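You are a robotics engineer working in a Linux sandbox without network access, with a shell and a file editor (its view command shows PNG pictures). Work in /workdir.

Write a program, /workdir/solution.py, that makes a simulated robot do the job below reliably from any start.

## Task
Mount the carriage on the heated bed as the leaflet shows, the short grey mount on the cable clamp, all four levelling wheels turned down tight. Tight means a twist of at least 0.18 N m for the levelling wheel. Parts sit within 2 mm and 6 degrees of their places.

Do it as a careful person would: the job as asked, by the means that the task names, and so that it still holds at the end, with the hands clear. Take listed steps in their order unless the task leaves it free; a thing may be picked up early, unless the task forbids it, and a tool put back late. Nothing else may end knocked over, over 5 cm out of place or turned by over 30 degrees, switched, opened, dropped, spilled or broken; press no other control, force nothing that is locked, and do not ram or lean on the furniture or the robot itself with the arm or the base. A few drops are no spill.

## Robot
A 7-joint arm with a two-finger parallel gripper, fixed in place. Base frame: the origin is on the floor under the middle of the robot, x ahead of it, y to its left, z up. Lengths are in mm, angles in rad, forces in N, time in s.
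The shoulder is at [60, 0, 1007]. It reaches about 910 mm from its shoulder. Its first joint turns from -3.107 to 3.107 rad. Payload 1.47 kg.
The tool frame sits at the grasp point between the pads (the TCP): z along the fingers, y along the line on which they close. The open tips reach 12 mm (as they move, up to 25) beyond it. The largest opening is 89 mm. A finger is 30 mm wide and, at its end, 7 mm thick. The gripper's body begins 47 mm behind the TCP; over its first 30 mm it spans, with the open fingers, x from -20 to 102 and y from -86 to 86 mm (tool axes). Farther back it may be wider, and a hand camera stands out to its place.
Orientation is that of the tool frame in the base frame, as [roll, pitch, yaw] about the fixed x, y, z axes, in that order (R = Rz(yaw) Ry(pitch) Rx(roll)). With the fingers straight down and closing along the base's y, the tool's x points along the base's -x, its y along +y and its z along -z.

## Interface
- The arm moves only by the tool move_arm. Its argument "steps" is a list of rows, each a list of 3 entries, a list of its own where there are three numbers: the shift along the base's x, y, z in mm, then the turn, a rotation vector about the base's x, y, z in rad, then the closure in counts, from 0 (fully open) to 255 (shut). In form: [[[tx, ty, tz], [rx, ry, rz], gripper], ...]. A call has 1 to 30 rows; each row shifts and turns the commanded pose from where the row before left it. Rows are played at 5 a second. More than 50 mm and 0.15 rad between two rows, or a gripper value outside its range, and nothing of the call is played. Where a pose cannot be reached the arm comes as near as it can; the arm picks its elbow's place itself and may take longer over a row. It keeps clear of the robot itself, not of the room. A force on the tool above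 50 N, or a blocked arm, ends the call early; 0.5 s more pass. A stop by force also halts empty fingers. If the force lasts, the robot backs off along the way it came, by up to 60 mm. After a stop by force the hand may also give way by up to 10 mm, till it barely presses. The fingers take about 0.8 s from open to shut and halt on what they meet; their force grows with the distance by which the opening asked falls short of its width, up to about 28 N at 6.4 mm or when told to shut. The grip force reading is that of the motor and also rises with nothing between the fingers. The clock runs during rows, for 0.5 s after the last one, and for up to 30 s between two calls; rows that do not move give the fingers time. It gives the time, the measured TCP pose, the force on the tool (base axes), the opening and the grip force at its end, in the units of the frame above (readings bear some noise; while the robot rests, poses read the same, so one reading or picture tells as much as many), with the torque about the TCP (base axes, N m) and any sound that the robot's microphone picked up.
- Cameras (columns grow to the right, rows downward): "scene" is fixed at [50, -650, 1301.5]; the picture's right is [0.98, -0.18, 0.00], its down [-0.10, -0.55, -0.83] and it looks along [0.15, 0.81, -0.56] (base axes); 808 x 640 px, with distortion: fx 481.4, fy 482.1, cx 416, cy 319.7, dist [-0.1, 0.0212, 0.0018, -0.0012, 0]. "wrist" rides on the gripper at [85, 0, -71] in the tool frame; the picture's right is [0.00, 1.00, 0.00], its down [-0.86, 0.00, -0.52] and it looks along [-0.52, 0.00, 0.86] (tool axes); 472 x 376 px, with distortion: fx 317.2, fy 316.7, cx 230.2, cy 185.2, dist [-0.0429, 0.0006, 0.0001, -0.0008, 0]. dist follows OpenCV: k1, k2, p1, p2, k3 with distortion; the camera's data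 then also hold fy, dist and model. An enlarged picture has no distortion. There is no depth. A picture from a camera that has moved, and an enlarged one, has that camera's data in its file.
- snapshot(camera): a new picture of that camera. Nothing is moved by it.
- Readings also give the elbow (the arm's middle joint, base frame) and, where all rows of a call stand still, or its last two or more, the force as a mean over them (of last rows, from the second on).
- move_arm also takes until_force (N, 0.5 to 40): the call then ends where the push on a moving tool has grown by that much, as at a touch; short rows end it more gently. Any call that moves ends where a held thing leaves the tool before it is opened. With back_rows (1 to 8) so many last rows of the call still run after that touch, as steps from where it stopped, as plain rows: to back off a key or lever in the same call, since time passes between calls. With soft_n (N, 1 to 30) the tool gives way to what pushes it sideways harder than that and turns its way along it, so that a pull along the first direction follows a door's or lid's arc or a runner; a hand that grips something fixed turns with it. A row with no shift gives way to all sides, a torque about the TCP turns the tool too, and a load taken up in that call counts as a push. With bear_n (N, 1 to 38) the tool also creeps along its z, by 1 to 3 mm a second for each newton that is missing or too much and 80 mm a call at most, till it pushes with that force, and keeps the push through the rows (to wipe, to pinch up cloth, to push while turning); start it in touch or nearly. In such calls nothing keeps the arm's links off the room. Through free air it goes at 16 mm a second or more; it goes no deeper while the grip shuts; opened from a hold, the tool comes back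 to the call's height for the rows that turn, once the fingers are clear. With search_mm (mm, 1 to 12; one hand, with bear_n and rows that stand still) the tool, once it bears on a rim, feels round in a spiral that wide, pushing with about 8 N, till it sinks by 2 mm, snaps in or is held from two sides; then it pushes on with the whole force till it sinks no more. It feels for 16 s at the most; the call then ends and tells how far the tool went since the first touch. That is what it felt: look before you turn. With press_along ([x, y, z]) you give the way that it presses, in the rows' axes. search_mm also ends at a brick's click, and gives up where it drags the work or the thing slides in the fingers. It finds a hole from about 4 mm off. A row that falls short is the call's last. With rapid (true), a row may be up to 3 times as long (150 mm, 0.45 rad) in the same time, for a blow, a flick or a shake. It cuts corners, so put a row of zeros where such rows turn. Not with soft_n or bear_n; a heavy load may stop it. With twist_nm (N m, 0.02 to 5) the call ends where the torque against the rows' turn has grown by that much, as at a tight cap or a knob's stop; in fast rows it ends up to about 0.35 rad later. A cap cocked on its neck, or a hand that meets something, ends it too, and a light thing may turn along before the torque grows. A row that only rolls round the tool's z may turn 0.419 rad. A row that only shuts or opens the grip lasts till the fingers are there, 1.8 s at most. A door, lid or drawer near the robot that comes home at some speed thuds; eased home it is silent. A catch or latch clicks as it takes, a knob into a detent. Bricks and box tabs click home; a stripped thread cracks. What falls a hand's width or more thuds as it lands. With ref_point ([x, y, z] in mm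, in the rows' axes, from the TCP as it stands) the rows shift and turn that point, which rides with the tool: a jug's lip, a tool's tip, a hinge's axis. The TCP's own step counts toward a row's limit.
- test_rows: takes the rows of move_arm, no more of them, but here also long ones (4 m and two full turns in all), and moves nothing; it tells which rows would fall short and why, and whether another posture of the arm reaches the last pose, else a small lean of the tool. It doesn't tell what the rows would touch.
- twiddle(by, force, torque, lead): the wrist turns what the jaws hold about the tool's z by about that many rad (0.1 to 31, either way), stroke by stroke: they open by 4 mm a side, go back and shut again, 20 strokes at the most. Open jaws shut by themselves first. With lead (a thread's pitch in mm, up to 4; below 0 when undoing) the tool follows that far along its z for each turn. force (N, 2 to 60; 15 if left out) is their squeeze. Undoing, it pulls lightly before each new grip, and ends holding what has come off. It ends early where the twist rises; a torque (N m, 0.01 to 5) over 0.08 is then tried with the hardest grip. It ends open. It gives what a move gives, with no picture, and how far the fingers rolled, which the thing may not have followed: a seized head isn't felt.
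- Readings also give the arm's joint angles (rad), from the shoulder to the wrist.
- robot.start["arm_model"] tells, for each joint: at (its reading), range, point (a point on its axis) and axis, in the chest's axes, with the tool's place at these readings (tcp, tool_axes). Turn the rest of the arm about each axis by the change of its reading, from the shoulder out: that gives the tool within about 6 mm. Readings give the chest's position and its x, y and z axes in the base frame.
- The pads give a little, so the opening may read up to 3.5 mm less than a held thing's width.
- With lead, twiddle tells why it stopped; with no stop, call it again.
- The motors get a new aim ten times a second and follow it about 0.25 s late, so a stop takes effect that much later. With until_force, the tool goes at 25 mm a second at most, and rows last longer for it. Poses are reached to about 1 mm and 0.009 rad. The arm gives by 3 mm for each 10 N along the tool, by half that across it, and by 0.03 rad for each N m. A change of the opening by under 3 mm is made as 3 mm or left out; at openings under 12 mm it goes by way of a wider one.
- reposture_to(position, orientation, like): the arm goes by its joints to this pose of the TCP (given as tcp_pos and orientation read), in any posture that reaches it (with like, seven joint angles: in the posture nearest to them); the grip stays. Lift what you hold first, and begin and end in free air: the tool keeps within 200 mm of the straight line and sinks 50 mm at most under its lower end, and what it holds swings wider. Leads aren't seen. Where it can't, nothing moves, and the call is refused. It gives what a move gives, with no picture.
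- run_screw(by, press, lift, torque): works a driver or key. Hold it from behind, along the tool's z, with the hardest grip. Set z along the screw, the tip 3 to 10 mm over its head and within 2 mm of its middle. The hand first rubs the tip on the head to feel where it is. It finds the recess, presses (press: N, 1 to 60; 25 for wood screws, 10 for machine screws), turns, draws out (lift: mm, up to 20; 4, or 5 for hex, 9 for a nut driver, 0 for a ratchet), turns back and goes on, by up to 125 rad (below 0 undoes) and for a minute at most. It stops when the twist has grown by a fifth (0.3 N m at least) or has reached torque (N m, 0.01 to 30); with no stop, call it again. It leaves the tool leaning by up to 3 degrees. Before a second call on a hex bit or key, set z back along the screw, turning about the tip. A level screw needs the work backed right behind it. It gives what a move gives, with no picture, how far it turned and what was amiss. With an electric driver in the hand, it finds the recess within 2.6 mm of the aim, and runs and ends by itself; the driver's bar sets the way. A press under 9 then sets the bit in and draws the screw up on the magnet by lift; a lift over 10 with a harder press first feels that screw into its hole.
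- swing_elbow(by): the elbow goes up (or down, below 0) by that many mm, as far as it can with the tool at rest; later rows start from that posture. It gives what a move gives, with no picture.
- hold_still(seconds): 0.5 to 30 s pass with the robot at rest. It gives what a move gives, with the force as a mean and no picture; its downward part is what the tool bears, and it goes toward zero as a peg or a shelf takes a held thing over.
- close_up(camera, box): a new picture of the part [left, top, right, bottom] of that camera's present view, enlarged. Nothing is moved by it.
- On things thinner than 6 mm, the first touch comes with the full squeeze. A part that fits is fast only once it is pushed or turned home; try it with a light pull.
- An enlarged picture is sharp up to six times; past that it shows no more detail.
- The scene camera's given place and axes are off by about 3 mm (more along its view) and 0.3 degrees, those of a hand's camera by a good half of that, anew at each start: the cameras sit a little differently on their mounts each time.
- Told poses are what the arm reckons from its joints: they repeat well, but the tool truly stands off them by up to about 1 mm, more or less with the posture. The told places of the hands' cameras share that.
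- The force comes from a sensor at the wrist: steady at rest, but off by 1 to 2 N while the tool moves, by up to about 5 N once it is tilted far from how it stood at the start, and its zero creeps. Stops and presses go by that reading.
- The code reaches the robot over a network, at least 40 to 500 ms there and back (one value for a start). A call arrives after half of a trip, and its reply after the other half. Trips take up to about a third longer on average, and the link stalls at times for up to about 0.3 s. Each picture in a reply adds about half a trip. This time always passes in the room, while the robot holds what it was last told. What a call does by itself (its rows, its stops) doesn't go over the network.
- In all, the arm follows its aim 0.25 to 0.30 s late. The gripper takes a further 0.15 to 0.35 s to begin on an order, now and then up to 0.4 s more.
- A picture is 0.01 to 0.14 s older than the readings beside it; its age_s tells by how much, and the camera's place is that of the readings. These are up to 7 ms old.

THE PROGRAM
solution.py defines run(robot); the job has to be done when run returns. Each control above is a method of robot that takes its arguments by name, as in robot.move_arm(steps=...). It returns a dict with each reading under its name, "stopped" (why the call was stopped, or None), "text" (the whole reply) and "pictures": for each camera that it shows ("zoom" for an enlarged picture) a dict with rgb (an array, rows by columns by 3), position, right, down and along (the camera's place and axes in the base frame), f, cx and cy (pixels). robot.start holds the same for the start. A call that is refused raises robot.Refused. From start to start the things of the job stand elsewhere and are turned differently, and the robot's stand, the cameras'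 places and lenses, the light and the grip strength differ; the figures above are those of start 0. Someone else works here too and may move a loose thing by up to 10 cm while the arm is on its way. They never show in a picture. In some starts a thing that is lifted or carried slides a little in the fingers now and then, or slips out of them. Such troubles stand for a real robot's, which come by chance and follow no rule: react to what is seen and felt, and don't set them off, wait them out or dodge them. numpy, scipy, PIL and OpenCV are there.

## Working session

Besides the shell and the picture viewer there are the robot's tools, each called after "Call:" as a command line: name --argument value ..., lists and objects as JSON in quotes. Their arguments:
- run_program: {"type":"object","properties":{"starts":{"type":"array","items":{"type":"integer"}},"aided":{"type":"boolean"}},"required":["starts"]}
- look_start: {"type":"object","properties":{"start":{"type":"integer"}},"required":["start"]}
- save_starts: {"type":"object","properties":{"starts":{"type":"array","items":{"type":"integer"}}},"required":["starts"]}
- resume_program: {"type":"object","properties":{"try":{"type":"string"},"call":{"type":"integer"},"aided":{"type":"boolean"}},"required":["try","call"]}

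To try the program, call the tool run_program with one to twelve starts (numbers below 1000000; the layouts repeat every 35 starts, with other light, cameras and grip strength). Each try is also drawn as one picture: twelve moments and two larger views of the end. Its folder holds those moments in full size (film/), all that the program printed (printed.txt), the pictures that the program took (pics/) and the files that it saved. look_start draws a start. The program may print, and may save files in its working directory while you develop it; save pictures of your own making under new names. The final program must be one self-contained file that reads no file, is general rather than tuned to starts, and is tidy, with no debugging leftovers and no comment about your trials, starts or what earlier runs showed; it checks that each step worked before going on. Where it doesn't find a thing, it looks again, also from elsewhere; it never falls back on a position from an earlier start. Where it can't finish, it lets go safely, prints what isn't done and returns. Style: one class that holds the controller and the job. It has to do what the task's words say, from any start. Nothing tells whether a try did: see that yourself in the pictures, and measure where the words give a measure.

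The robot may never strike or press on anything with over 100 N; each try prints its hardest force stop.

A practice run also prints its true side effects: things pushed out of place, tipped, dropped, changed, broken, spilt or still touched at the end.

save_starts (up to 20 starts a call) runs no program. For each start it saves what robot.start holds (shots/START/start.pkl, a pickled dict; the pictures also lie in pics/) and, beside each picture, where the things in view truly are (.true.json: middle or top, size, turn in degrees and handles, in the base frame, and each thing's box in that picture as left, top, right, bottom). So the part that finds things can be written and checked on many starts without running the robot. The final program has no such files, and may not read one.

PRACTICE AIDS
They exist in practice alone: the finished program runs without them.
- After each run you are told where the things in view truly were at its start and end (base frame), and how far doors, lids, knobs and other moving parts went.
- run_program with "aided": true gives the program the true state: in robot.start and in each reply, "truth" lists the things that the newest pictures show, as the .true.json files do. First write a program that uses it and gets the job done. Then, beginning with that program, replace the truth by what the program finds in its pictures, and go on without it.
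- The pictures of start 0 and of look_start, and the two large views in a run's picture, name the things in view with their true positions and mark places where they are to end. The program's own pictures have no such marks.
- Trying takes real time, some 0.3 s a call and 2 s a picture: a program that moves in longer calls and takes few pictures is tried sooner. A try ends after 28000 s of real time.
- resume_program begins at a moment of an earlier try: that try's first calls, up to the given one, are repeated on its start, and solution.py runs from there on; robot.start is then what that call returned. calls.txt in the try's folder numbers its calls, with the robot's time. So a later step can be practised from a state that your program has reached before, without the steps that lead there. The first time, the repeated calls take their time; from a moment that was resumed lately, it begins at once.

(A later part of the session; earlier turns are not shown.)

```bash
cd /workdir && cat src/a_vision.py
```

```text
"""Assembles the printer bed of the leaflet: cable clamp, mounts, carriage, levelling wheels.

Lengths are in mm and angles in rad. Poses are 4 x 4 matrices in the robot's base frame.
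Things are found by colour and then measured by fitting the edges of their shapes to the
pictures of the hand's camera, which is calibrated on the bed at the outset.
"""
from types import SimpleNamespace

import cv2
import numpy as np
from scipy.ndimage import maximum_filter1d
from scipy.spatial.transform import Rotation

inv = np.linalg.inv


# ---------------------------------------------------------------- poses

def frame(place=(0, 0, 0), turn=(0, 0, 0)):
    pose = np.eye(4)
    pose[:3, :3] = Rotation.from_rotvec(turn).as_matrix()
    pose[:3, 3] = place
    return pose


def level(place, yaw=0.0):
    return frame(place, (0, 0, yaw))


def hand(place, yaw):
    """Tool pose with the fingers straight down; at yaw 0 the camera looks along +x."""
    return level(place, yaw) @ np.diag([-1.0, 1.0, -1.0, 1.0])


def leaning(pose, lean):
    """A tool pose with the fingers swung toward the camera's side."""
    return pose @ frame(turn=(0, lean, 0))


def lifted(pose, height):
    return frame((0, 0, height)) @ pose


def turned(pose, centre, angle):
    """A pose turned clockwise about an upright axis."""
    return frame(centre) @ level((0, 0, 0), -angle) @ frame(-centre) @ pose


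def carry(pose, points):
    return np.asarray(points, float) @ pose[:3, :3].T + pose[:3, 3]


def yaw_of(pose):
    return np.arctan2(-pose[0, 1], pose[1, 1])


def lean_of(pose):
    return np.arccos(np.clip(pose[2, 2], -1, 1))


def lies_flat(pose):
    """Whether a pose is turned from the upright by just a whole number of quarters."""
    return np.abs(pose[2, :3]).max() > 0.99999 or abs(pose[2, 2]) < 0.004


def turn_between(start, end):
    return Rotation.from_matrix(end[:3, :3] @ start[:3, :3].T).as_rotvec()


def wrap(angle):
    return (angle + np.pi) % (2 * np.pi) - np.pi


def length(vectors):
    return np.linalg.norm(vectors, axis=-1)


def circle(count):
    angles = np.arange(count) * 2 * np.pi / count
    return np.c_[np.cos(angles), np.sin(angles), np.zeros(count)]


# ---------------------------------------------------------------- shapes

def box(x, y, z, colour):
    low, high = np.array([x, y, z], float).T
    return SimpleNamespace(centre=(low + high) / 2, half=(high - low) / 2, round=False, colour=colour)


def can(x, y, radius, z, colour):
    solid = box((x - radius, x + radius), (y - radius, y + radius), z, colour)
    solid.round = True
    return solid


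def rim(solid, side, inset=0.0):
    """Corners of a solid's top (side 1) or bottom (side -1)."""
    plan = circle(32) if solid.round else np.array([[1, 1, 0], [-1, 1, 0], [-1, -1, 0], [1, -1, 0]])
    return solid.centre + (plan + (0, 0, side)) * (solid.half - inset)


def corners(solid):
    return np.vstack([rim(solid, 1), rim(solid, -1)])


def loop(points):
    return list(zip(points, np.roll(points, -1, axis=0)))


def ring(x, y, z, radius):
    return loop((x, y, z) + radius * circle(20))


def lines_of(solids, bevel=0.5):
    """The edges of solids; a bevelled rim has two."""
    lines = []
    for solid in solids:
        for side in (-1, 1):
            lines += loop(rim(solid, side, (bevel, bevel, 0))) + loop(rim(solid, side, (0, 0, bevel)))
        if not solid.round:
            lines += zip(rim(solid, 1), rim(solid, -1))
    return lines


def dots_on(lines, spacing):
    """Points along straight lines, and the direction of the line at each."""
    points, ways = [np.zeros((0, 3))], [np.zeros((0, 3))]
    for start, end in lines:
        span = length(end - start)
        count = max(1, int(span / spacing))
        points.append(start + np.outer((np.arange(count) + 0.5) / count, end - start))
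        ways.append(np.tile((end - start) / span, (count, 1)))
    return np.vstack(points), np.vstack(ways)


def shape(name, solids, lines=(), spacing=1.5, smooth=(), **more):
    """A thing's solids and edges; the smooth solids also show their flanks as edges."""
    points, ways = dots_on(lines, spacing)
    hull = np.vstack([corners(solid) for solid in solids])
    return SimpleNamespace(name=name, solids=solids, points=points, ways=ways, spacing=spacing, smooth=smooth,
                           hull=hull, middle=(hull.min(0) + hull.max(0)) / 2, **more)


def part(name, solids, lines, colour, holds, rests, holes=((0, 0, 0),), phases=(0.0,), **more):
    """A loose part, with its origin on its underside.

    Each hold is a place for the finger tips, the hand's yaw and the width between the fingers; the
    first serves for mounting. The part may come to rest turned by any of rests. Phases are the
    turns about its axis that look different.
    """
    turns = np.arange(0, 2 * np.pi, 0.1) if len(holes) == 1 else (0, np.pi)
    holds = [(np.array(place, float), yaw + turn, width) for place, yaw, width in holds for turn in turns]
    return shape(name, solids, lines, colour=colour, holds=holds, width=holds[0][2], rests=rests,
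                 holes=np.array(holes, float), phases=phases, round=len(holes) == 1, **more)


SCREWS = np.array([[-68.0, 54, 0], [-68, -54, 0], [68, -54, 0], [68, 54, 0]])
SCREW_TOP = 29.0
PITCH = 0.8
BENCH_BELOW_BED = 14.0
PLATE = 81.5
BOARD = 97.5
CABLE_MARK = np.array([[-76.0, 43, 0], [-76, 65, 0], [-21, 65, 0], [-21, 43, 0]])
LEAFLET_WIDTH, LEAFLET_HEIGHT, LEAFLET_LEAN = 420.0, 270.0, 0.42


def bed_shape():
    """The bed in its holder; the origin is the middle of its top, and y points to the leaflet."""
    plate = box((-PLATE, PLATE), (-PLATE, PLATE), (-4, 0), "black")
    solids = [plate, box((-BOARD, BOARD), (-BOARD, BOARD), (-BENCH_BELOW_BED, -4), "wood")]
    for side in (-1, 1):
        across = sorted((83.5 * side, 94.5 * side))
        solids += [box((-25, 25), across, (-4, 2), "grey"), box(across, (-25, 25), (-4, 2), "grey")]
    solids += [can(x, y, 2.5, (0, SCREW_TOP - 1), "grey") for x, y, _ in SCREWS] + [can(-34, 54, 2.5, (0, 7), "grey")]
    return shape("heated bed", solids, loop(rim(plate, 1)), 2.5)


def screw_shape():
    solids = [can(0, 0, 2.5, (SCREW_TOP - 8, SCREW_TOP - 1), "grey")]
    return shape("screw", solids, ring(0, 0, SCREW_TOP, 1.5) + loop(rim(solids[0], 1)), 0.6, solids)


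def clamp_shape():
    solids = [box((-9, 22), (-9, 9), (0, 3), "green"), box((22, 46), (-9, 9), (0, 13), "green")]
    lines = lines_of(solids) + ring(0, 0, 3, 3.1) + ring(34, 0, 13, 3) + ring(0, 0, 0, 3.1) + ring(34, 0, 0, 3)
    lines += [(np.array([x, -9, 13.3]), np.array([x, 9, 13.3])) for x in (24.5, 27.5, 40.5, 43.5)]
    return part("cable clamp", solids, lines, "green", [((31, 0, 3), 0, 18.0), ((34, 0, 5), np.pi / 2, 24.0)],
                rests=[(quarter * np.pi / 2, 0, 0) for quarter in range(4)], holes=[(0, 0, 0), (34, 0, 0)])


def mount_shape(name, height, colour):
    solids = [can(0, 0, 8, (0, height), colour)]
    lines = lines_of(solids) + ring(0, 0, height, 3.5) + ring(0, 0, 0, 3.5)
    return part(name, solids, lines, colour, [((0, 0, 4), 0, 16.0)], smooth=solids,
                rests=[(0, lean, 0) for lean in (0, np.pi / 2)])


def carriage_shape():
    solids = [box((-44, 44), (-44, 44), (0, 3), "grey"), box((-6, 6), (-17, 17), (3, 21), "black")]
    for side in (-1, 1):
        solids += [box((-78, 78), sorted((44 * side, 64 * side)), (0, 3), "grey"),
                   box(sorted((17 * side, 41 * side)), (-24, 24), (3, 23), "blue")]
    lines = lines_of(solids[2:]) + loop(rim(solids[0], 1))
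    for x, y, _ in SCREWS:
        lines += ring(x, y, 3, 3.2)
    holds = [((0, 0, 6), np.pi / 2, 82.0), ((-27, 0, 6), 0, 48.0), ((27, 0, 6), 0, 48.0)]
    return part("carriage", solids, lines, "blue", holds, rests=[(0, 0, 0)], holes=SCREWS, spacing=3.0)


def wheel_shape():
    solids = [can(0, 0, 17.2, (3.4, 12.6), "red"), can(0, 0, 7, (0, 3.4), "red")]
    teeth = circle(80) * np.tile([18.9, 18.9, 17.3, 17.3], 20)[:, None]
    lines = loop(teeth * 0.985 + (0, 0, 12.8)) + loop(teeth * 0.99 + (0, 0, 3.6))
    lines += ring(0, 0, 0.2, 7) + ring(0, 0, 3.4, 7)
    lines += 3 * (ring(0, 0, 13, 3.3) + ring(0, 0, 0, 3.0))  # the bore counts thrice: it tells which side is up
    return part("levelling wheel", solids, lines, "red", [((0, 0, 3), 0, 38.0)], phases=np.arange(4) * np.pi / 40,
                rests=[(0, lean, 0) for lean in (0, np.pi / 2, np.pi)])


def finger_reach(opening):
    """How far the finger tips stand beyond the TCP."""
    return np.interp(opening, [0, 19, 33, 47, 68, 82, 89], [24.4, 25.3, 24.7, 23.4, 20.0, 15.5, 12.0])


def finger_shape(opening):
    tip, inner = finger_reach(opening), opening / 2 - 0.5
    solids = []
    for side in (-1, 1):
        for near, far, start, end in ((inner, inner + 8.5, 60, -0.5), (inner, inner + 16, 60, 16),
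                                      (inner + 2, inner + 26, 60, 33), (inner + 8, 90, 100, 45)):
            solids.append(box((-17, 17), sorted((near * side, far * side)), (tip - start, tip - end), "black"))
    return shape("fingers", solids)


BED = bed_shape()
SCREW = screw_shape()
CLAMP = clamp_shape()
SHORT_MOUNT = mount_shape("short mount", 15.0, "grey")
TALL_MOUNT = mount_shape("tall mount", 18.0, "orange")
CARRIAGE = carriage_shape()
WHEEL = wheel_shape()


def flipped(thing, pose):
    return pose @ frame(2 * thing.middle, (np.pi, 0, 0))


def surface_under(things, points, floor):
    """The height of the upright (shape, pose) pairs, or of the floor, at some places."""
    heights = np.full(len(points), floor)
    for thing, pose in things:
        local = carry(inv(pose), points)
        for solid in thing.solids:
            offsets = np.abs(local - solid.centre)[:, :2] / (solid.half[:2] + 1)
            inside = (length(offsets) if solid.round else offsets.max(1)) < 1
            heights[inside] = np.maximum(heights[inside], pose[2, 3] + solid.centre[2] + solid.half[2])
    return heights


def hidden(thing, pose, points, eye):
    """Which points does the thing hide from the eye?"""
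    back = inv(pose)
    points = carry(back, points)
    rays = carry(back, eye) - points + 1e-9
    hit = np.zeros(len(points), bool)
    for solid in thing.solids:
        half, start = solid.half - 0.15, points - solid.centre
        walls = np.stack([(-half - start) / rays, (half - start) / rays])
        near, far = walls.min(0).max(1), walls.max(0).min(1)
        if solid.round:
            a, b = (rays[:, :2] ** 2).sum(1), (rays * start)[:, :2].sum(1)
            root = np.sqrt(np.maximum(b * b - a * ((start[:, :2] ** 2).sum(1) - half[0] ** 2), 0))
            near, far = np.maximum(near, (-b - root) / a), np.minimum(far, (-b + root) / a)
        hit |= far > np.maximum(near, 0)
    return hit


def outline(thing, pose, eye):
    """Points and directions of a thing's edges, with the flanks of its round solids."""
    flanks = []
    for solid in thing.smooth:
        x, y, _ = carry(inv(pose), eye) - solid.centre
        spread = np.arccos(min(1.0, solid.half[0] / max(np.hypot(x, y), 1e-6)))
        for angle in np.arctan2(y, x) + np.array([-spread, spread]):
            flanks.append([solid.centre + solid.half * (np.cos(angle), np.sin(angle), end) for end in (-1, 1)])
    points, ways = dots_on(flanks, thing.spacing)
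    return carry(pose, np.vstack([thing.points, points])), np.vstack([thing.ways, ways]) @ pose[:3, :3].T


# ---------------------------------------------------------------- pictures

# log(red / green) and log(green / blue), counted from those of the bench's wood
HUES = [("wood", 0.0, 0.0), ("wood", 0.12, 0.08), ("wood", 0.05, 0.45), ("grey", -0.10, -0.23),
        ("green", -0.65, 0.30), ("blue", -0.60, -0.70), ("orange", 0.48, 0.14), ("orange", 0.85, 0.25),
        ("red", 1.05, -0.14), ("red", 0.60, -0.20)]


def view_of(picture, screens=()):
    """A picture without distortion; screens are the (shape, pose) pairs that may hide things in it."""
    eye = np.eye(4)
    axes = np.c_[picture["right"], picture["down"], picture["along"]]
    eye[:3, :3], eye[:3, 3] = Rotation.from_matrix(axes).as_matrix(), picture["position"]
    f, cx, cy = picture["f"], picture["cx"], picture["cy"]
    rgb = np.ascontiguousarray(picture["rgb"][..., :3])
    if picture.get("dist") is not None:
        lens = np.array([[f, 0, cx], [0, picture.get("fy", f), cy], [0, 0, 1]])
        rgb = cv2.undistort(rgb, lens, np.array(picture["dist"], float), None,
                            np.array([[f, 0, cx], [0, f, cy], [0, 0, 1]]))
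    return SimpleNamespace(rgb=rgb.astype(np.float32), eye=eye, f=f, centre=np.array([cx, cy]),
                           size=np.array(rgb.shape[1::-1]), screens=list(screens))


def project(view, points):
    local = carry(inv(view.eye), points)
    return view.centre + view.f * local[..., :2] / np.maximum(local[..., 2:], 1.0)


def on_plane(view, pixels, height):
    flat = (np.asarray(pixels, float) - view.centre) / view.f
    rays = np.concatenate([flat, np.ones_like(flat[..., :1])], -1) @ view.eye[:3, :3].T
    return view.eye[:3, 3] + rays * (height - view.eye[2, 3]) / np.minimum(rays[..., 2:], -1e-3)


def in_view(view, points, border=2):
    pixels = project(view, points)
    return np.all((pixels > border) & (pixels < view.size - 1 - border), -1)


def sample(image, pixels):
    pixels = np.clip(pixels, -1e4, 1e4).astype(np.float32)
    return cv2.remap(image, pixels[..., 0], pixels[..., 1], cv2.INTER_LINEAR)


def silhouette(view, things, shades=None, grow=0.0):
    """What the (shape, pose) pairs cover in a picture, or only their solids of some colours."""
    mask = np.zeros(view.size[::-1], np.uint8)
    for thing, pose in things:
        for solid in thing.solids:
            if shades is None or solid.colour in shades:
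                points = solid.centre + (corners(solid) - solid.centre) * (1 + grow / solid.half)
                pixels = np.clip(project(view, carry(pose, points)), -8000, 8000)
                cv2.fillConvexPoly(mask, cv2.convexHull(np.int32(pixels * 8)), 1, shift=3)
    return mask > 0


def tones(rgb):
    """Two hues and the brightness of each pixel, as logarithms."""
    logs = np.log(rgb + 8)
    return np.stack([logs[..., 0] - logs[..., 1], logs[..., 1] - logs[..., 2], logs.mean(-1)], -1)


def wood_tone(rgb):
    """The tones of the wood in a picture of the bench."""
    tone = tones(cv2.GaussianBlur(rgb, (0, 0), 1.5)).reshape(-1, 3)
    warm = (np.abs(tone[:, 0] - 0.07) < 0.2) & (np.abs(tone[:, 1] - 0.27) < 0.17) & (tone[:, 2] > 4.3)
    return np.median(tone[warm], 0) if warm.sum() > 500 else np.array([0.07, 0.25, 5.0])


def colours(rgb, wood):
    """A mask for each colour name."""
    tone = tones(cv2.GaussianBlur(rgb, (0, 0), 1.0)) - wood
    nearest = np.argmin([(tone[..., 0] - a) ** 2 + (tone[..., 1] - b) ** 2 for _, a, b in HUES], 0)
    masks = {name: np.isin(nearest, [i for i, hue in enumerate(HUES) if hue[0] == name]) for name, _, _ in HUES}
    masks["bright"] = tone[..., 2]
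    return masks


def opened(mask, size):
    size = max(1, int(size)) | 1
    disc = cv2.getStructuringElement(cv2.MORPH_ELLIPSE, (size, size))
    return cv2.morphologyEx(mask.astype(np.uint8), cv2.MORPH_OPEN, disc) > 0


def grown(mask, size):
    return cv2.distanceTransform((~mask).astype(np.uint8), cv2.DIST_L2, 3) <= size


def blobs(mask, least=10):
    """The connected parts of a mask, each with its holes filled."""
    for contour in cv2.findContours(mask.astype(np.uint8), cv2.RETR_EXTERNAL, cv2.CHAIN_APPROX_NONE)[0]:
        if cv2.contourArea(contour) >= least:
            yield cv2.drawContours(np.zeros(mask.shape, np.uint8), [contour], -1, 1, -1) > 0


def middle_of(mask):
    moments = cv2.moments(mask.astype(np.uint8), True)
    return np.array([moments["m10"], moments["m01"]]) / max(moments["m00"], 1)


# ---------------------------------------------------------------- edge fitting

def match_edges(view, thing, pose, span):
    """Seeks each visible edge point of a thing in the picture, up to span mm to either side.

    Gives the points, the directions of the search, the gaps to the edges found and their weights.
    """
    eye = view.eye[:3, 3]
    points, ways = outline(thing, pose, eye)
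    across = np.cross(points - eye, ways)
    seen = in_view(view, points, 4) & (length(across) > 0.3 * length(points - eye))
    for screen, place in [(thing, pose)] + view.screens:
        seen[seen] = ~hidden(screen, place, points[seen], eye)
    points, ways, across = points[seen], ways[seen], across[seen] / length(across[seen])[:, None]
    if len(points) < 8:
        return points, across, np.zeros(len(points)), np.zeros(len(points))
    pixel = np.median(length(points - eye)) / view.f
    span = max(span, 2.5 * pixel)
    offsets = np.linspace(-span, span, 25)
    blur = max(0.8, span / 12 / pixel)
    smooth = cv2.GaussianBlur(view.rgb, (0, 0), blur)
    probes = points[:, None] + offsets[:, None] * across[:, None]
    profile = np.mean([sample(smooth, project(view, probes + shift * thing.spacing * ways[:, None]))
                       for shift in (-0.3, 0, 0.3)], 0)
    slope = np.gradient(profile, axis=1) * pixel / (span / 12) * np.hypot(blur, 1.2)
    grey = slope.mean(-1, keepdims=True)
    strength = length(slope - 0.6 * grey) / (np.median(profile, axis=(1, 2))[:, None] + 40)
    strength *= in_view(view, probes, 1)
    if thing is BED:
        strength *= grey[..., 0] > 0
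    left, here, right = strength[:, :-2], strength[:, 1:-1], strength[:, 2:]
    merit = here * (here >= left) * (here >= right) * np.exp(-(offsets[1:-1] / (0.7 * span)) ** 2)
    rows, best = np.arange(len(points)), merit.argmax(1)
    left, here, right = left[rows, best], here[rows, best], right[rows, best]
    fine = np.clip(0.5 * (right - left) / np.maximum(2 * here - left - right, 1e-9), -0.5, 0.5)
    weights = np.clip((here - 0.008) / 0.025, 0, 1) * (merit[rows, best] > 0)
    return points, across, offsets[best + 1] + fine * span / 12, weights


def robust_step(jacobian, gaps, weights, drift, spread, scale):
    """A Gauss-Newton step that discounts stray edges and is drawn back by the prior."""
    step = np.zeros(len(spread))
    for width in (3 * scale, 1.5 * scale, scale, scale):
        weight = weights / (1 + ((gaps - jacobian @ step) / width) ** 2) / (4 * scale) ** 2
        normal = jacobian.T @ (jacobian * weight[:, None]) + np.diag(spread ** -2.0)
        step = np.linalg.solve(normal, jacobian.T @ (weight * gaps) - drift / spread ** 2)
    return step


def fit(view, thing, pose, spread, spans=(3, 2, 1.2, 0.7, 0.7), axes=np.eye(3)):
    """Refines a pose; spread is how far it may shift along and turn about the given axes.

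    Gives the pose and the share of its edges that the picture bears out.
    """
    spread, drift = np.array(spread, float), np.zeros(6)
    for span in spans:
        points, across, gaps, weights = match_edges(view, thing, pose, span)
        middle = carry(pose, thing.middle)
        jacobian = np.c_[across @ axes, np.cross(points - middle, across) @ axes]
        step = robust_step(jacobian, gaps, weights, drift, spread, span / 5)
        drift += step
        pose = frame(middle + axes @ step[:3], axes @ step[3:]) @ frame(-middle) @ pose
    if len(gaps) < 8:
        return pose, 0.0
    near = max(0.3, 0.8 * length(middle - view.eye[:3, 3]) / view.f)
    return pose, float(np.mean(weights * np.exp(-((gaps - jacobian @ step) / near) ** 2 / 2)))


def best_fit(view, thing, poses, spread, **options):
    return max((fit(view, thing, pose, spread, **options) for pose in poses), key=lambda found: found[1])


def phases_of(thing, pose):
    return [pose @ level((0, 0, 0), phase) for phase in thing.phases]


def sift(view, thing, poses):
    """Fits many rough poses freely, dropping the poorer ones as the fits get finer; gives the last few."""
    spread = (8, 8, 8, 0.25, 0.25, 0.25)
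    for spans, keep in (((6, 4, 3, 2, 1.5), 8), ((3, 2, 1.2, 0.8), 4), ((2, 1.2, 0.7, 0.7), 4)):
        found = sorted((fit(view, thing, pose, spread, spans) for pose in poses), key=lambda entry: -entry[1])[:keep]
        poses = [phase for pose, _ in found for phase in phases_of(thing, pose)]
    return found


def calibrate(views, bed):
    """Fits the bed's pose and the error of the camera's mount to views from several sides."""
    told, mount, drift = [view.eye for view in views], np.eye(4), np.zeros(12)
    spread = np.array([30, 30, 30, 1e-3, 1e-3, 0.2, 2, 2, 2, 0.004, 0.004, 0.004])
    for span in (5, 4, 2.5, 1.5, 1.5, 1.5):
        rows = []
        for view in views:
            points, across, gaps, weights = match_edges(view, BED, bed, span)
            axes = view.eye[:3, :3]
            rows.append(np.c_[across, np.cross(points - bed[:3, 3], across), -across @ axes,
                              -np.cross(points - view.eye[:3, 3], across) @ axes, gaps, weights])
        rows = np.vstack(rows)
        step = robust_step(rows[:, :12], rows[:, 12], rows[:, 13], drift, spread, span / 3)
        drift += step
        bed = level(bed[:3, 3] + step[:3], yaw_of(bed) + step[5])
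        mount = mount @ frame(step[6:9], step[9:])
        for view, eye in zip(views, told):
            view.eye = eye @ mount
    return bed, mount
```

```bash
cd /workdir && cat src/b_find.py src/dev.py src/drop.py
```

```text
# ---------------------------------------------------------------- finding things

def plan_view(view, centre, half, step):
    """The picture laid flat on a level plane: colours, a mask of what is seen, and the points."""
    ticks = np.arange(-half, half, step)
    points = carry(centre, np.stack([*np.meshgrid(ticks, ticks), np.zeros((len(ticks),) * 2)], -1))
    pixels = project(view, points)
    clear = ~silhouette(view, view.screens, grow=2) & (view.rgb.max(-1) > 0)
    return sample(view.rgb, pixels), sample(clear.astype(np.float32), pixels) > 0.99, points


def spot_beds(view, height):
    """Poses of the dark squares on wood that could be the bed, the likeliest first."""
    step = 3.0
    rgb, seen, points = plan_view(view, level((0, 0, height)), 1100, step)
    masks = colours(rgb, wood_tone(rgb[::2, ::2]))
    found = []
    for blob in blobs(opened(masks["grey"] & (masks["bright"] < -0.3) & seen, 3), 1000):
        core = opened(blob, 60 / step)
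        around = grown(core, 40 / step) & ~grown(core, 10 / step) & seen
        if core.sum() < 900 or around.sum() < 100:
            continue
        _, sides, angle = cv2.minAreaRect(np.argwhere(core)[:, ::-1].astype(np.float32))
        scale = np.mean(sides) * step / (2 * PLATE)
        merit = masks["wood"][around].mean() * min(sides) / max(sides) * core.sum() / np.prod(sides)
        if merit > 0.35 and 0.65 < scale < 1.5:
            eye = view.eye[:3, 3]
            middle = points[core].mean(0)
            found.append((merit - abs(np.log(scale)), level(middle, np.radians(angle)),
                          level(eye + (middle - eye) / scale, np.radians(angle))))
    return [entry[1:] for entry in sorted(found, key=lambda entry: -entry[0])]


def turn_by_mark(view, bed):
    """Turns the bed's pose so that the printed cable box lies at its first screw; None without one."""
    points, ways = dots_on(loop(CABLE_MARK), 2.0)
    offsets = np.array([-3, -1, 0, 1, 3])[:, None] * np.cross(ways, (0, 0, 1))[:, None]
    poses = [bed @ level((0, 0, 0), quarter * np.pi / 2) for quarter in range(4)]
    marks = []
    for pose in poses:
        grey = sample(view.rgb, project(view, carry(pose, points[:, None] + offsets))).mean(-1)
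        marks.append(np.mean(grey[:, 1:4].max(1) > 1.15 * grey[:, [0, 4]].max(1)))
    return poses[np.argmax(marks)] if max(marks) > 0.45 else None


def part_mask(view, thing, wood):
    """The pixels that have a part's colour and do not belong to something already known."""
    masks = colours(view.rgb, wood)
    shades = ("red", "orange") if thing.colour in ("red", "orange") else (thing.colour,)
    mask = np.any([masks[shade] for shade in shades], 0) & (view.rgb.max(-1) > 20)
    if thing.colour == "grey":
        mask &= masks["bright"] > np.where(silhouette(view, view.screens, ["black"], 1.5), -0.42, -1.3)
    return mask & ~silhouette(view, view.screens, shades, 1.5) & ~silhouette(view, view.screens[:1], grow=1.5)


def spot_parts(view, thing, wood, bench):
    """Patches of a part's colour and roughly its size, as (place, mask, misfit in size) triples."""
    mm = view.f / (view.eye[2, 3] - bench)
    mask = opened(part_mask(view, thing, wood), (4 if thing.colour == "grey" else 1.5) * mm)
    found = []
    for group in blobs(grown(mask, {"blue": 19, "green": 3}.get(thing.colour, 0) * mm)):
        patch = group & mask if thing is CARRIAGE else group & ~grown(~group, 3 * mm * (thing is CLAMP))
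        place = on_plane(view, middle_of(patch), bench + thing.middle[2])
        expected = silhouette(view, [(thing, level(place - thing.middle))], [thing.colour]).sum()
        if patch.any() and 0.35 * expected < patch.sum() < (2.4 if thing is WHEEL else 5) * expected:
            found.append((place, patch, abs(np.log(patch.sum() / expected))))
    return found


def overlay(drawn, patch):
    """The shift in pixels that best lays a silhouette on a patch, and how well they then agree."""
    halo = grown(drawn, 3) & ~drawn
    left, top, width, height = cv2.boundingRect((drawn | halo).astype(np.uint8))
    stamp = (drawn / drawn.sum() - 0.8 * halo / max(halo.sum(), 1))[top:top + height, left:left + width]
    x, y, across, down = cv2.boundingRect(patch.astype(np.uint8))
    field = np.pad(patch[y:y + down, x:x + across], ((height, height), (width, width)))
    _, score, _, corner = cv2.minMaxLoc(cv2.matchTemplate(field.astype(np.float32), stamp.astype(np.float32), cv2.TM_CCORR))
    return np.array([x - width - left, y - height - top]) + corner, score


def laid_on(view, thing, patch, pose, floor):
    """Stands a part, turned as in a pose, on a floor where it best covers a patch; gives the score and the pose."""
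    pose = lifted(pose, floor - carry(pose, thing.hull)[:, 2].min())
    middle, target = carry(pose, thing.middle), middle_of(patch)
    drawn = silhouette(view, [(thing, frame(on_plane(view, target, middle[2]) - middle) @ pose)], [thing.colour])
    shift, score = overlay(drawn, patch) if drawn.any() else (0.0, 0.0)
    return score, frame(on_plane(view, target + shift, middle[2]) - middle) @ pose


def resting_poses(view, thing, patch, floor):
    """For each way in which a part may lie flat on a floor, the (score, pose) pairs that best explain a patch."""
    found = []
    for rest in thing.rests:
        yaws = [0.0] if thing.round and abs(np.sin(length(rest))) < 0.01 else np.arange(40) * np.pi / 20
        trials = [laid_on(view, thing, patch, level((0, 0, 0), yaw) @ frame(turn=rest), floor) for yaw in yaws]
        scores = np.array([score for score, _ in trials])
        peaks = np.flatnonzero(scores == maximum_filter1d(scores, 5, mode="wrap"))
        found += [trials[peak] for peak in peaks[np.argsort(-scores[peaks])][:4]]
    return found


def propped_poses(view, thing, patch, poses, floors):
    """The tilted kin of some poses that best explain a patch."""
    trials = [max((laid_on(view, thing, patch, frame(turn=lean * way) @ pose, floor) for floor in floors),
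                  key=lambda trial: trial[0])
              for pose in poses for lean in (0.22, 0.5, 0.8) for way in circle(10)]
    return [pose for _, pose in sorted(trials, key=lambda trial: -trial[0])[:32]]


def colour_share(view, thing, pose, wood):
    """How much of a part at this pose has the part's colour in the picture."""
    drawn = silhouette(view, [(thing, pose)], [thing.colour]) & ~silhouette(view, view.screens[:1])
    masks = colours(view.rgb, wood)
    right = masks["red"] | masks["orange"] if thing.colour in ("red", "orange") else masks[thing.colour]
    return (right & drawn).sum() / max(drawn.sum(), 1)


def paper_in(masks):
    return masks["grey"] & (masks["bright"] > -0.25)


def spot_leaflet(views, bed, wood):
    """The foot of the leaflet behind the bed, as a pose (x along it, y into it) and half its length."""
    step, feet = 2.0, []
    for view in views:
        bare = SimpleNamespace(**{**vars(view), "screens": view.screens[:1]})
        rgb, seen, points = plan_view(bare, lifted(bed, -BENCH_BELOW_BED), 500, step)
        masks = colours(rgb, wood)
        paper = opened(paper_in(masks) & seen, 5)
        for blob in blobs(grown(paper, 3), 4000):
            front = blob.argmax(0)
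            for column in np.flatnonzero(blob.any(0) & (front > 300)):
                before = (slice(front[column] - 5, front[column]), column)
                if (masks["wood"][before] & seen[before]).all():
                    feet.append(points[front[column] + 3, column])
    if len(feet) < 50:
        return None
    feet = carry(inv(bed), feet)
    votes = []
    for turn in np.arange(-0.7, 0.7, 0.015):
        depth = feet @ (-np.sin(turn), np.cos(turn), 0)
        counts, limits = np.histogram(depth, np.arange(0, 700, 3))
        counts = np.convolve(counts, (1, 1, 1), "same")
        votes.append((counts.max(), turn, limits[counts.argmax()] + 1.5))
    _, turn, depth = max(votes)
    line = bed @ level((0, 0, -BENCH_BELOW_BED), turn) @ frame((0, depth, 0))
    along = np.arange(-700, 700, step)
    strip, sheet = carry(line, np.outer(along, (1, 0, 0)) + (0, 9, 15)), np.zeros(len(along))
    for view in views:
        masks = colours(view.rgb, wood)
        signs = (1.0 * paper_in(masks) - masks["wood"]) * ~silhouette(view, view.screens[:1], grow=2)
        sheet += sample(signs, project(view, strip)[None])[0]
    agreement = np.convolve(np.clip(sheet, -1, 1), np.ones(int(LEAFLET_WIDTH / step)), "same")
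    middles = along[agreement > agreement.max() - 3]
    return line @ frame((middles.mean(), 0, 0)), (LEAFLET_WIDTH + np.ptp(middles)) / 2


# ---------------------------------------------------------------- grips

LEANS = (0.0, 0.12, 0.24, 0.36, 0.48, 0.6)
RIGHTING_LEAN = 1.0
CAMERA_HOUSING = box((17, 108), (-32, 32), (-110, -45), "black")


def grip_at(place, yaw, width, lean=0.0):
    """The tool pose with the finger tips at a place; leaning fingers grip toward their lower corner."""
    aside = 16 * lean
    rise = (15 - aside) * np.sin(lean) - 3 * lean
    return leaning(hand(place + (0, 0, rise), yaw), lean) @ frame((aside, 0, -finger_reach(width)))


def grip_of(goal, width, lean, cost):
    """A tool pose, the width between the fingers, the lean at which to set the part down, and a cost.

    Only a grip that costs nothing serves for mounting.
    """
    return SimpleNamespace(goal=goal, width=width, lean=lean, cost=cost, blocked=False)


def holding_grips(thing, pose, lean):
    """The grips on a part that stands upright, or nearly so."""
    return [grip_of(pose @ grip_at(place, yaw, width, lean), width, lean, 30.0 * (width != thing.width))
            for place, yaw, width in thing.holds]


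def righting_grips(thing, pose):
    """Grips that take a fallen part near a corner of the pads, so that leaning the hand raises its top."""
    top, lean = pose[:3, 2], lean_of(pose)
    if not thing.round:
        across = np.cross(pose[:3, 0], (0, 0, 1))
        top = across * np.copysign(1, across @ top)
    turns = [0.0]
    if lean > 2.9 or thing.smooth and lean > 1.4:
        turns = np.arange(0, 2 * np.pi, 0.2) if thing is WHEEL else [0.0, np.pi]
    width = thing.width if thing.round else np.ptp(thing.hull[:, 0])
    side = 9.0 if thing is WHEEL and lean > 2.3 else -7.0
    middle = carry(pose, thing.middle)
    height = middle[2] - carry(pose, thing.hull)[:, 2].min()
    needed = np.clip(lean - RIGHTING_LEAN - 0.12, 0, 0.45 if thing is WHEEL else 0.15)
    grips = []
    for tilt in (0.0, 0.15, 0.3, 0.45):
        depth = min(8.0, (height - 1.2 - (15 - side) * np.sin(tilt)) / np.cos(tilt))
        release, cost = min(RIGHTING_LEAN, lean - tilt), 1 + 40 * abs(tilt - needed)
        grips += [grip_of(leaning(hand(middle, np.arctan2(-top[1], -top[0]) + turn), -tilt)
                          @ frame((-side, 0, depth - finger_reach(width))), width, release, cost) for turn in turns]
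    return grips


def plain_grips(thing, pose):
    """Grips across a part, however it lies, which serve to bring it to a better place."""
    points, yaws = carry(pose, thing.points), np.arange(0, 2 * np.pi, 0.1)
    middle = carry(pose, thing.middle)
    tips = np.r_[middle[:2], max(points[:, 2].min() + 2, middle[2] - 8)]
    widths = np.ptp(points[:, :2] @ [-np.sin(yaws), np.cos(yaws)], axis=0)
    steady = (-widths > maximum_filter1d(-widths, 7, mode="wrap") - 0.5) & (widths < 60)
    return [grip_of(grip_at(tips, yaw, width, lean), width, lean, 12 + 10 * lean)
            for yaw, width in zip(yaws[steady], widths[steady]) for lean in (0.0, 0.2, 0.4, 0.6)]


def makeshift_grips(grips):
    """Grips shifted toward the edge or the tip of the fingers, for a part in a narrow place."""
    return [grip_of(grip.goal @ frame((aside, 0, -back)), grip.width, grip.lean, grip.cost + 10 + 0.3 * abs(aside) + back)
            for grip in grips for aside in (0, -9, 9) for back in (0, 4)]


def room(goal, opening, obstacles):
    """How far the hand keeps from the obstacles and, if the fingers reach below it, from the floor."""
    floor, points = obstacles
    fingers, local = finger_shape(opening), carry(inv(goal), points)
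    gaps = [(np.abs(local - solid.centre) - solid.half).max(1).min(initial=20.0)
            for solid in fingers.solids + [CAMERA_HOUSING]]
    lowest = carry(goal, fingers.hull)[:, 2].min() - floor
    return min(gaps + [lowest if lowest < 0 else 20.0])


import pickle, traceback
np.set_printoptions(precision=2, suppress=True, linewidth=220)
_run = run
class _Proxy:
    def __init__(s, robot):
        s._r = robot; s.start = robot.start; s.Refused = robot.Refused; s.calls = []
    def __getattr__(s, name):
        def call(**kw):
            try:
                r = getattr(s._r, name)(**kw)
            except s.Refused as e:
                print('REFUSED', name, e); s.calls.append((name, kw, str(e))); raise
            q = dict(r); q['pictures'] = {c: {k: v for k, v in p.items() if k != 'rgb'} for c, p in (r.get('pictures') or {}).items()}
            s.calls.append((name, kw, q))
            extra = [l for l in r['text'].split('\n') if l.split(':')[0] not in ('clock','tcp_pos','orientation','force','mean force','ft_torque','opening','gripper_force','joint angles','elbow','chest position','chest axes',"joints allow a turn about the tool's z of")]
            if name not in ('close_up', 'snapshot') and extra and not extra[0].startswith("stops so far") and not (len(extra) == 1 and 'by as much as was asked' in extra[0]):
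                print('   #', len(s.calls), name, extra)
            return r
        return call
def _log(self, *words):
    print(f"{self.state['clock']:6.1f} #{len(self.robot.calls)}", *[(round(float(w), 2) if isinstance(w, float) else w) for w in words], flush=True)
BedAssembler.log = _log
def run(robot):
    p = _Proxy(robot)
    job = BedAssembler(p)
    try:
        job.run()
    except Exception:
        traceback.print_exc(file=__import__('sys').stdout)
    pickle.dump((robot.start, p.calls), open('calls.pkl', 'wb'))
    pickle.dump({k: getattr(job, k) for k in ('bed', 'wood', 'leaflet', 'grasp', 'camera', 'sighted', 'placed', 'clutter', 'map_centre')}, open('job.pkl', 'wb'))


# practice only: lets go of each part once on its way, to try the recovery
_travel = BedAssembler.travel
_follow = BedAssembler.follow
def _dtravel(self, goal):
    if not hasattr(self, 'rng'):
        self.rng = np.random.default_rng(int(abs(sum(self.robot.start['tcp_pos'])) * 10) + SEED); self.dropped = set(); self.arm = False
    n = len(self.placed)
    self.arm = bool(self.held) and n not in self.dropped and n in DROPS and self.near_bed(goal[:3, 3], 30)
    try:
        _travel(self, goal)
    finally:
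        self.arm = False
def _dfollow(self, poses, rest=2, **guards):
    if not getattr(self, 'arm', False):
        return _follow(self, poses, rest, **guards)
    self.arm = False
    self.dropped.add(len(self.placed))
    lo = next(i for i, p in enumerate(poses) if p[2, 3] > poses[0][2, 3] + 35)
    k = int(self.rng.integers(lo, len(poses) - 1))
    tilt = self.rng.uniform(*TILT) * (self.rng.random() < PTILT) if self.held is not CARRIAGE else 0.0
    width = self.held_width
    wide = int(np.clip(round((FULL_OPENING - width - 8) / 0.35), 0, 255))
    def rows(ps, c): return [[list(map(float, b[:3, 3] - a[:3, 3])), list(map(float, turn_between(a, b))), c] for a, b in zip(ps, ps[1:])]
    still = lambda c, n: [[[0., 0, 0], [0., 0, 0], c]] * n
    if tilt:
        _follow(self, poses[:k + 1])
        home = lifted(self.tool, 25)
        self.move(home)
        out = np.cross((0, 0, 1), home[:3, 3] * (1, 1, 0)); out /= length(out)
        goals = [home @ frame(turn=(0, sg * tilt, 0)) for sg in (1, -1)]
        goals = [lifted(g, max(0, self.bed[2, 3] + 55 - carry(g, HAND_POINTS)[:, 2].min())) for g in goals]
        g = max(goals, key=lambda g: min(self.spare_reach(g), self.headroom(g), 30) - 0.1 * g[2, 3])
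        if min(self.spare_reach(g), self.headroom(g)) > 10:
            self.move(lifted(home, g[2, 3] - home[2, 3]))
            self.follow([self.tool @ frame(turn=inv(self.tool)[:3, :3] @ turn_between(self.tool, g) * a) for a in np.linspace(0, 1, 14)])
        self.log('DROP', self.held.name, (self.tool @ self.grasp)[:3, 3], 'lean', lean_of(self.tool @ self.grasp))
        self.state = self.robot.move_arm(steps=still(wide, 5))
        up = frame(self.tool[:3, 3] - home[:3, 3]) @ home
        self.state = self.robot.move_arm(steps=rows([self.tool @ frame(turn=inv(self.tool)[:3, :3] @ turn_between(self.tool, up) * a) for a in np.linspace(0, 1, 14)], wide) + still(255, 3))
    else:
        k = max(1, k - 2)
        if k > 25:
            _follow(self, poses[:k - 20 + 1], 0); poses = poses[k - 20:]; k = 20
        self.state = self.robot.move_arm(steps=rows(poses[:k + 1], 255) + rows(poses[k:k + 4], wide) + still(wide, 2))
        self.log('DROP', self.held.name, (self.tool @ self.grasp)[:3, 3], 'bed frame', carry(inv(self.bed), (self.tool @ self.grasp)[:3, 3]))
        self.state = self.robot.move_arm(steps=still(255, 3))
    raise RuntimeError('practice drop')
BedAssembler.travel = _dtravel
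BedAssembler.follow = _dfollow
SEED = 1
DROPS = range(10)
TILT = (1.0, 1.5)
PTILT = 0.4
```

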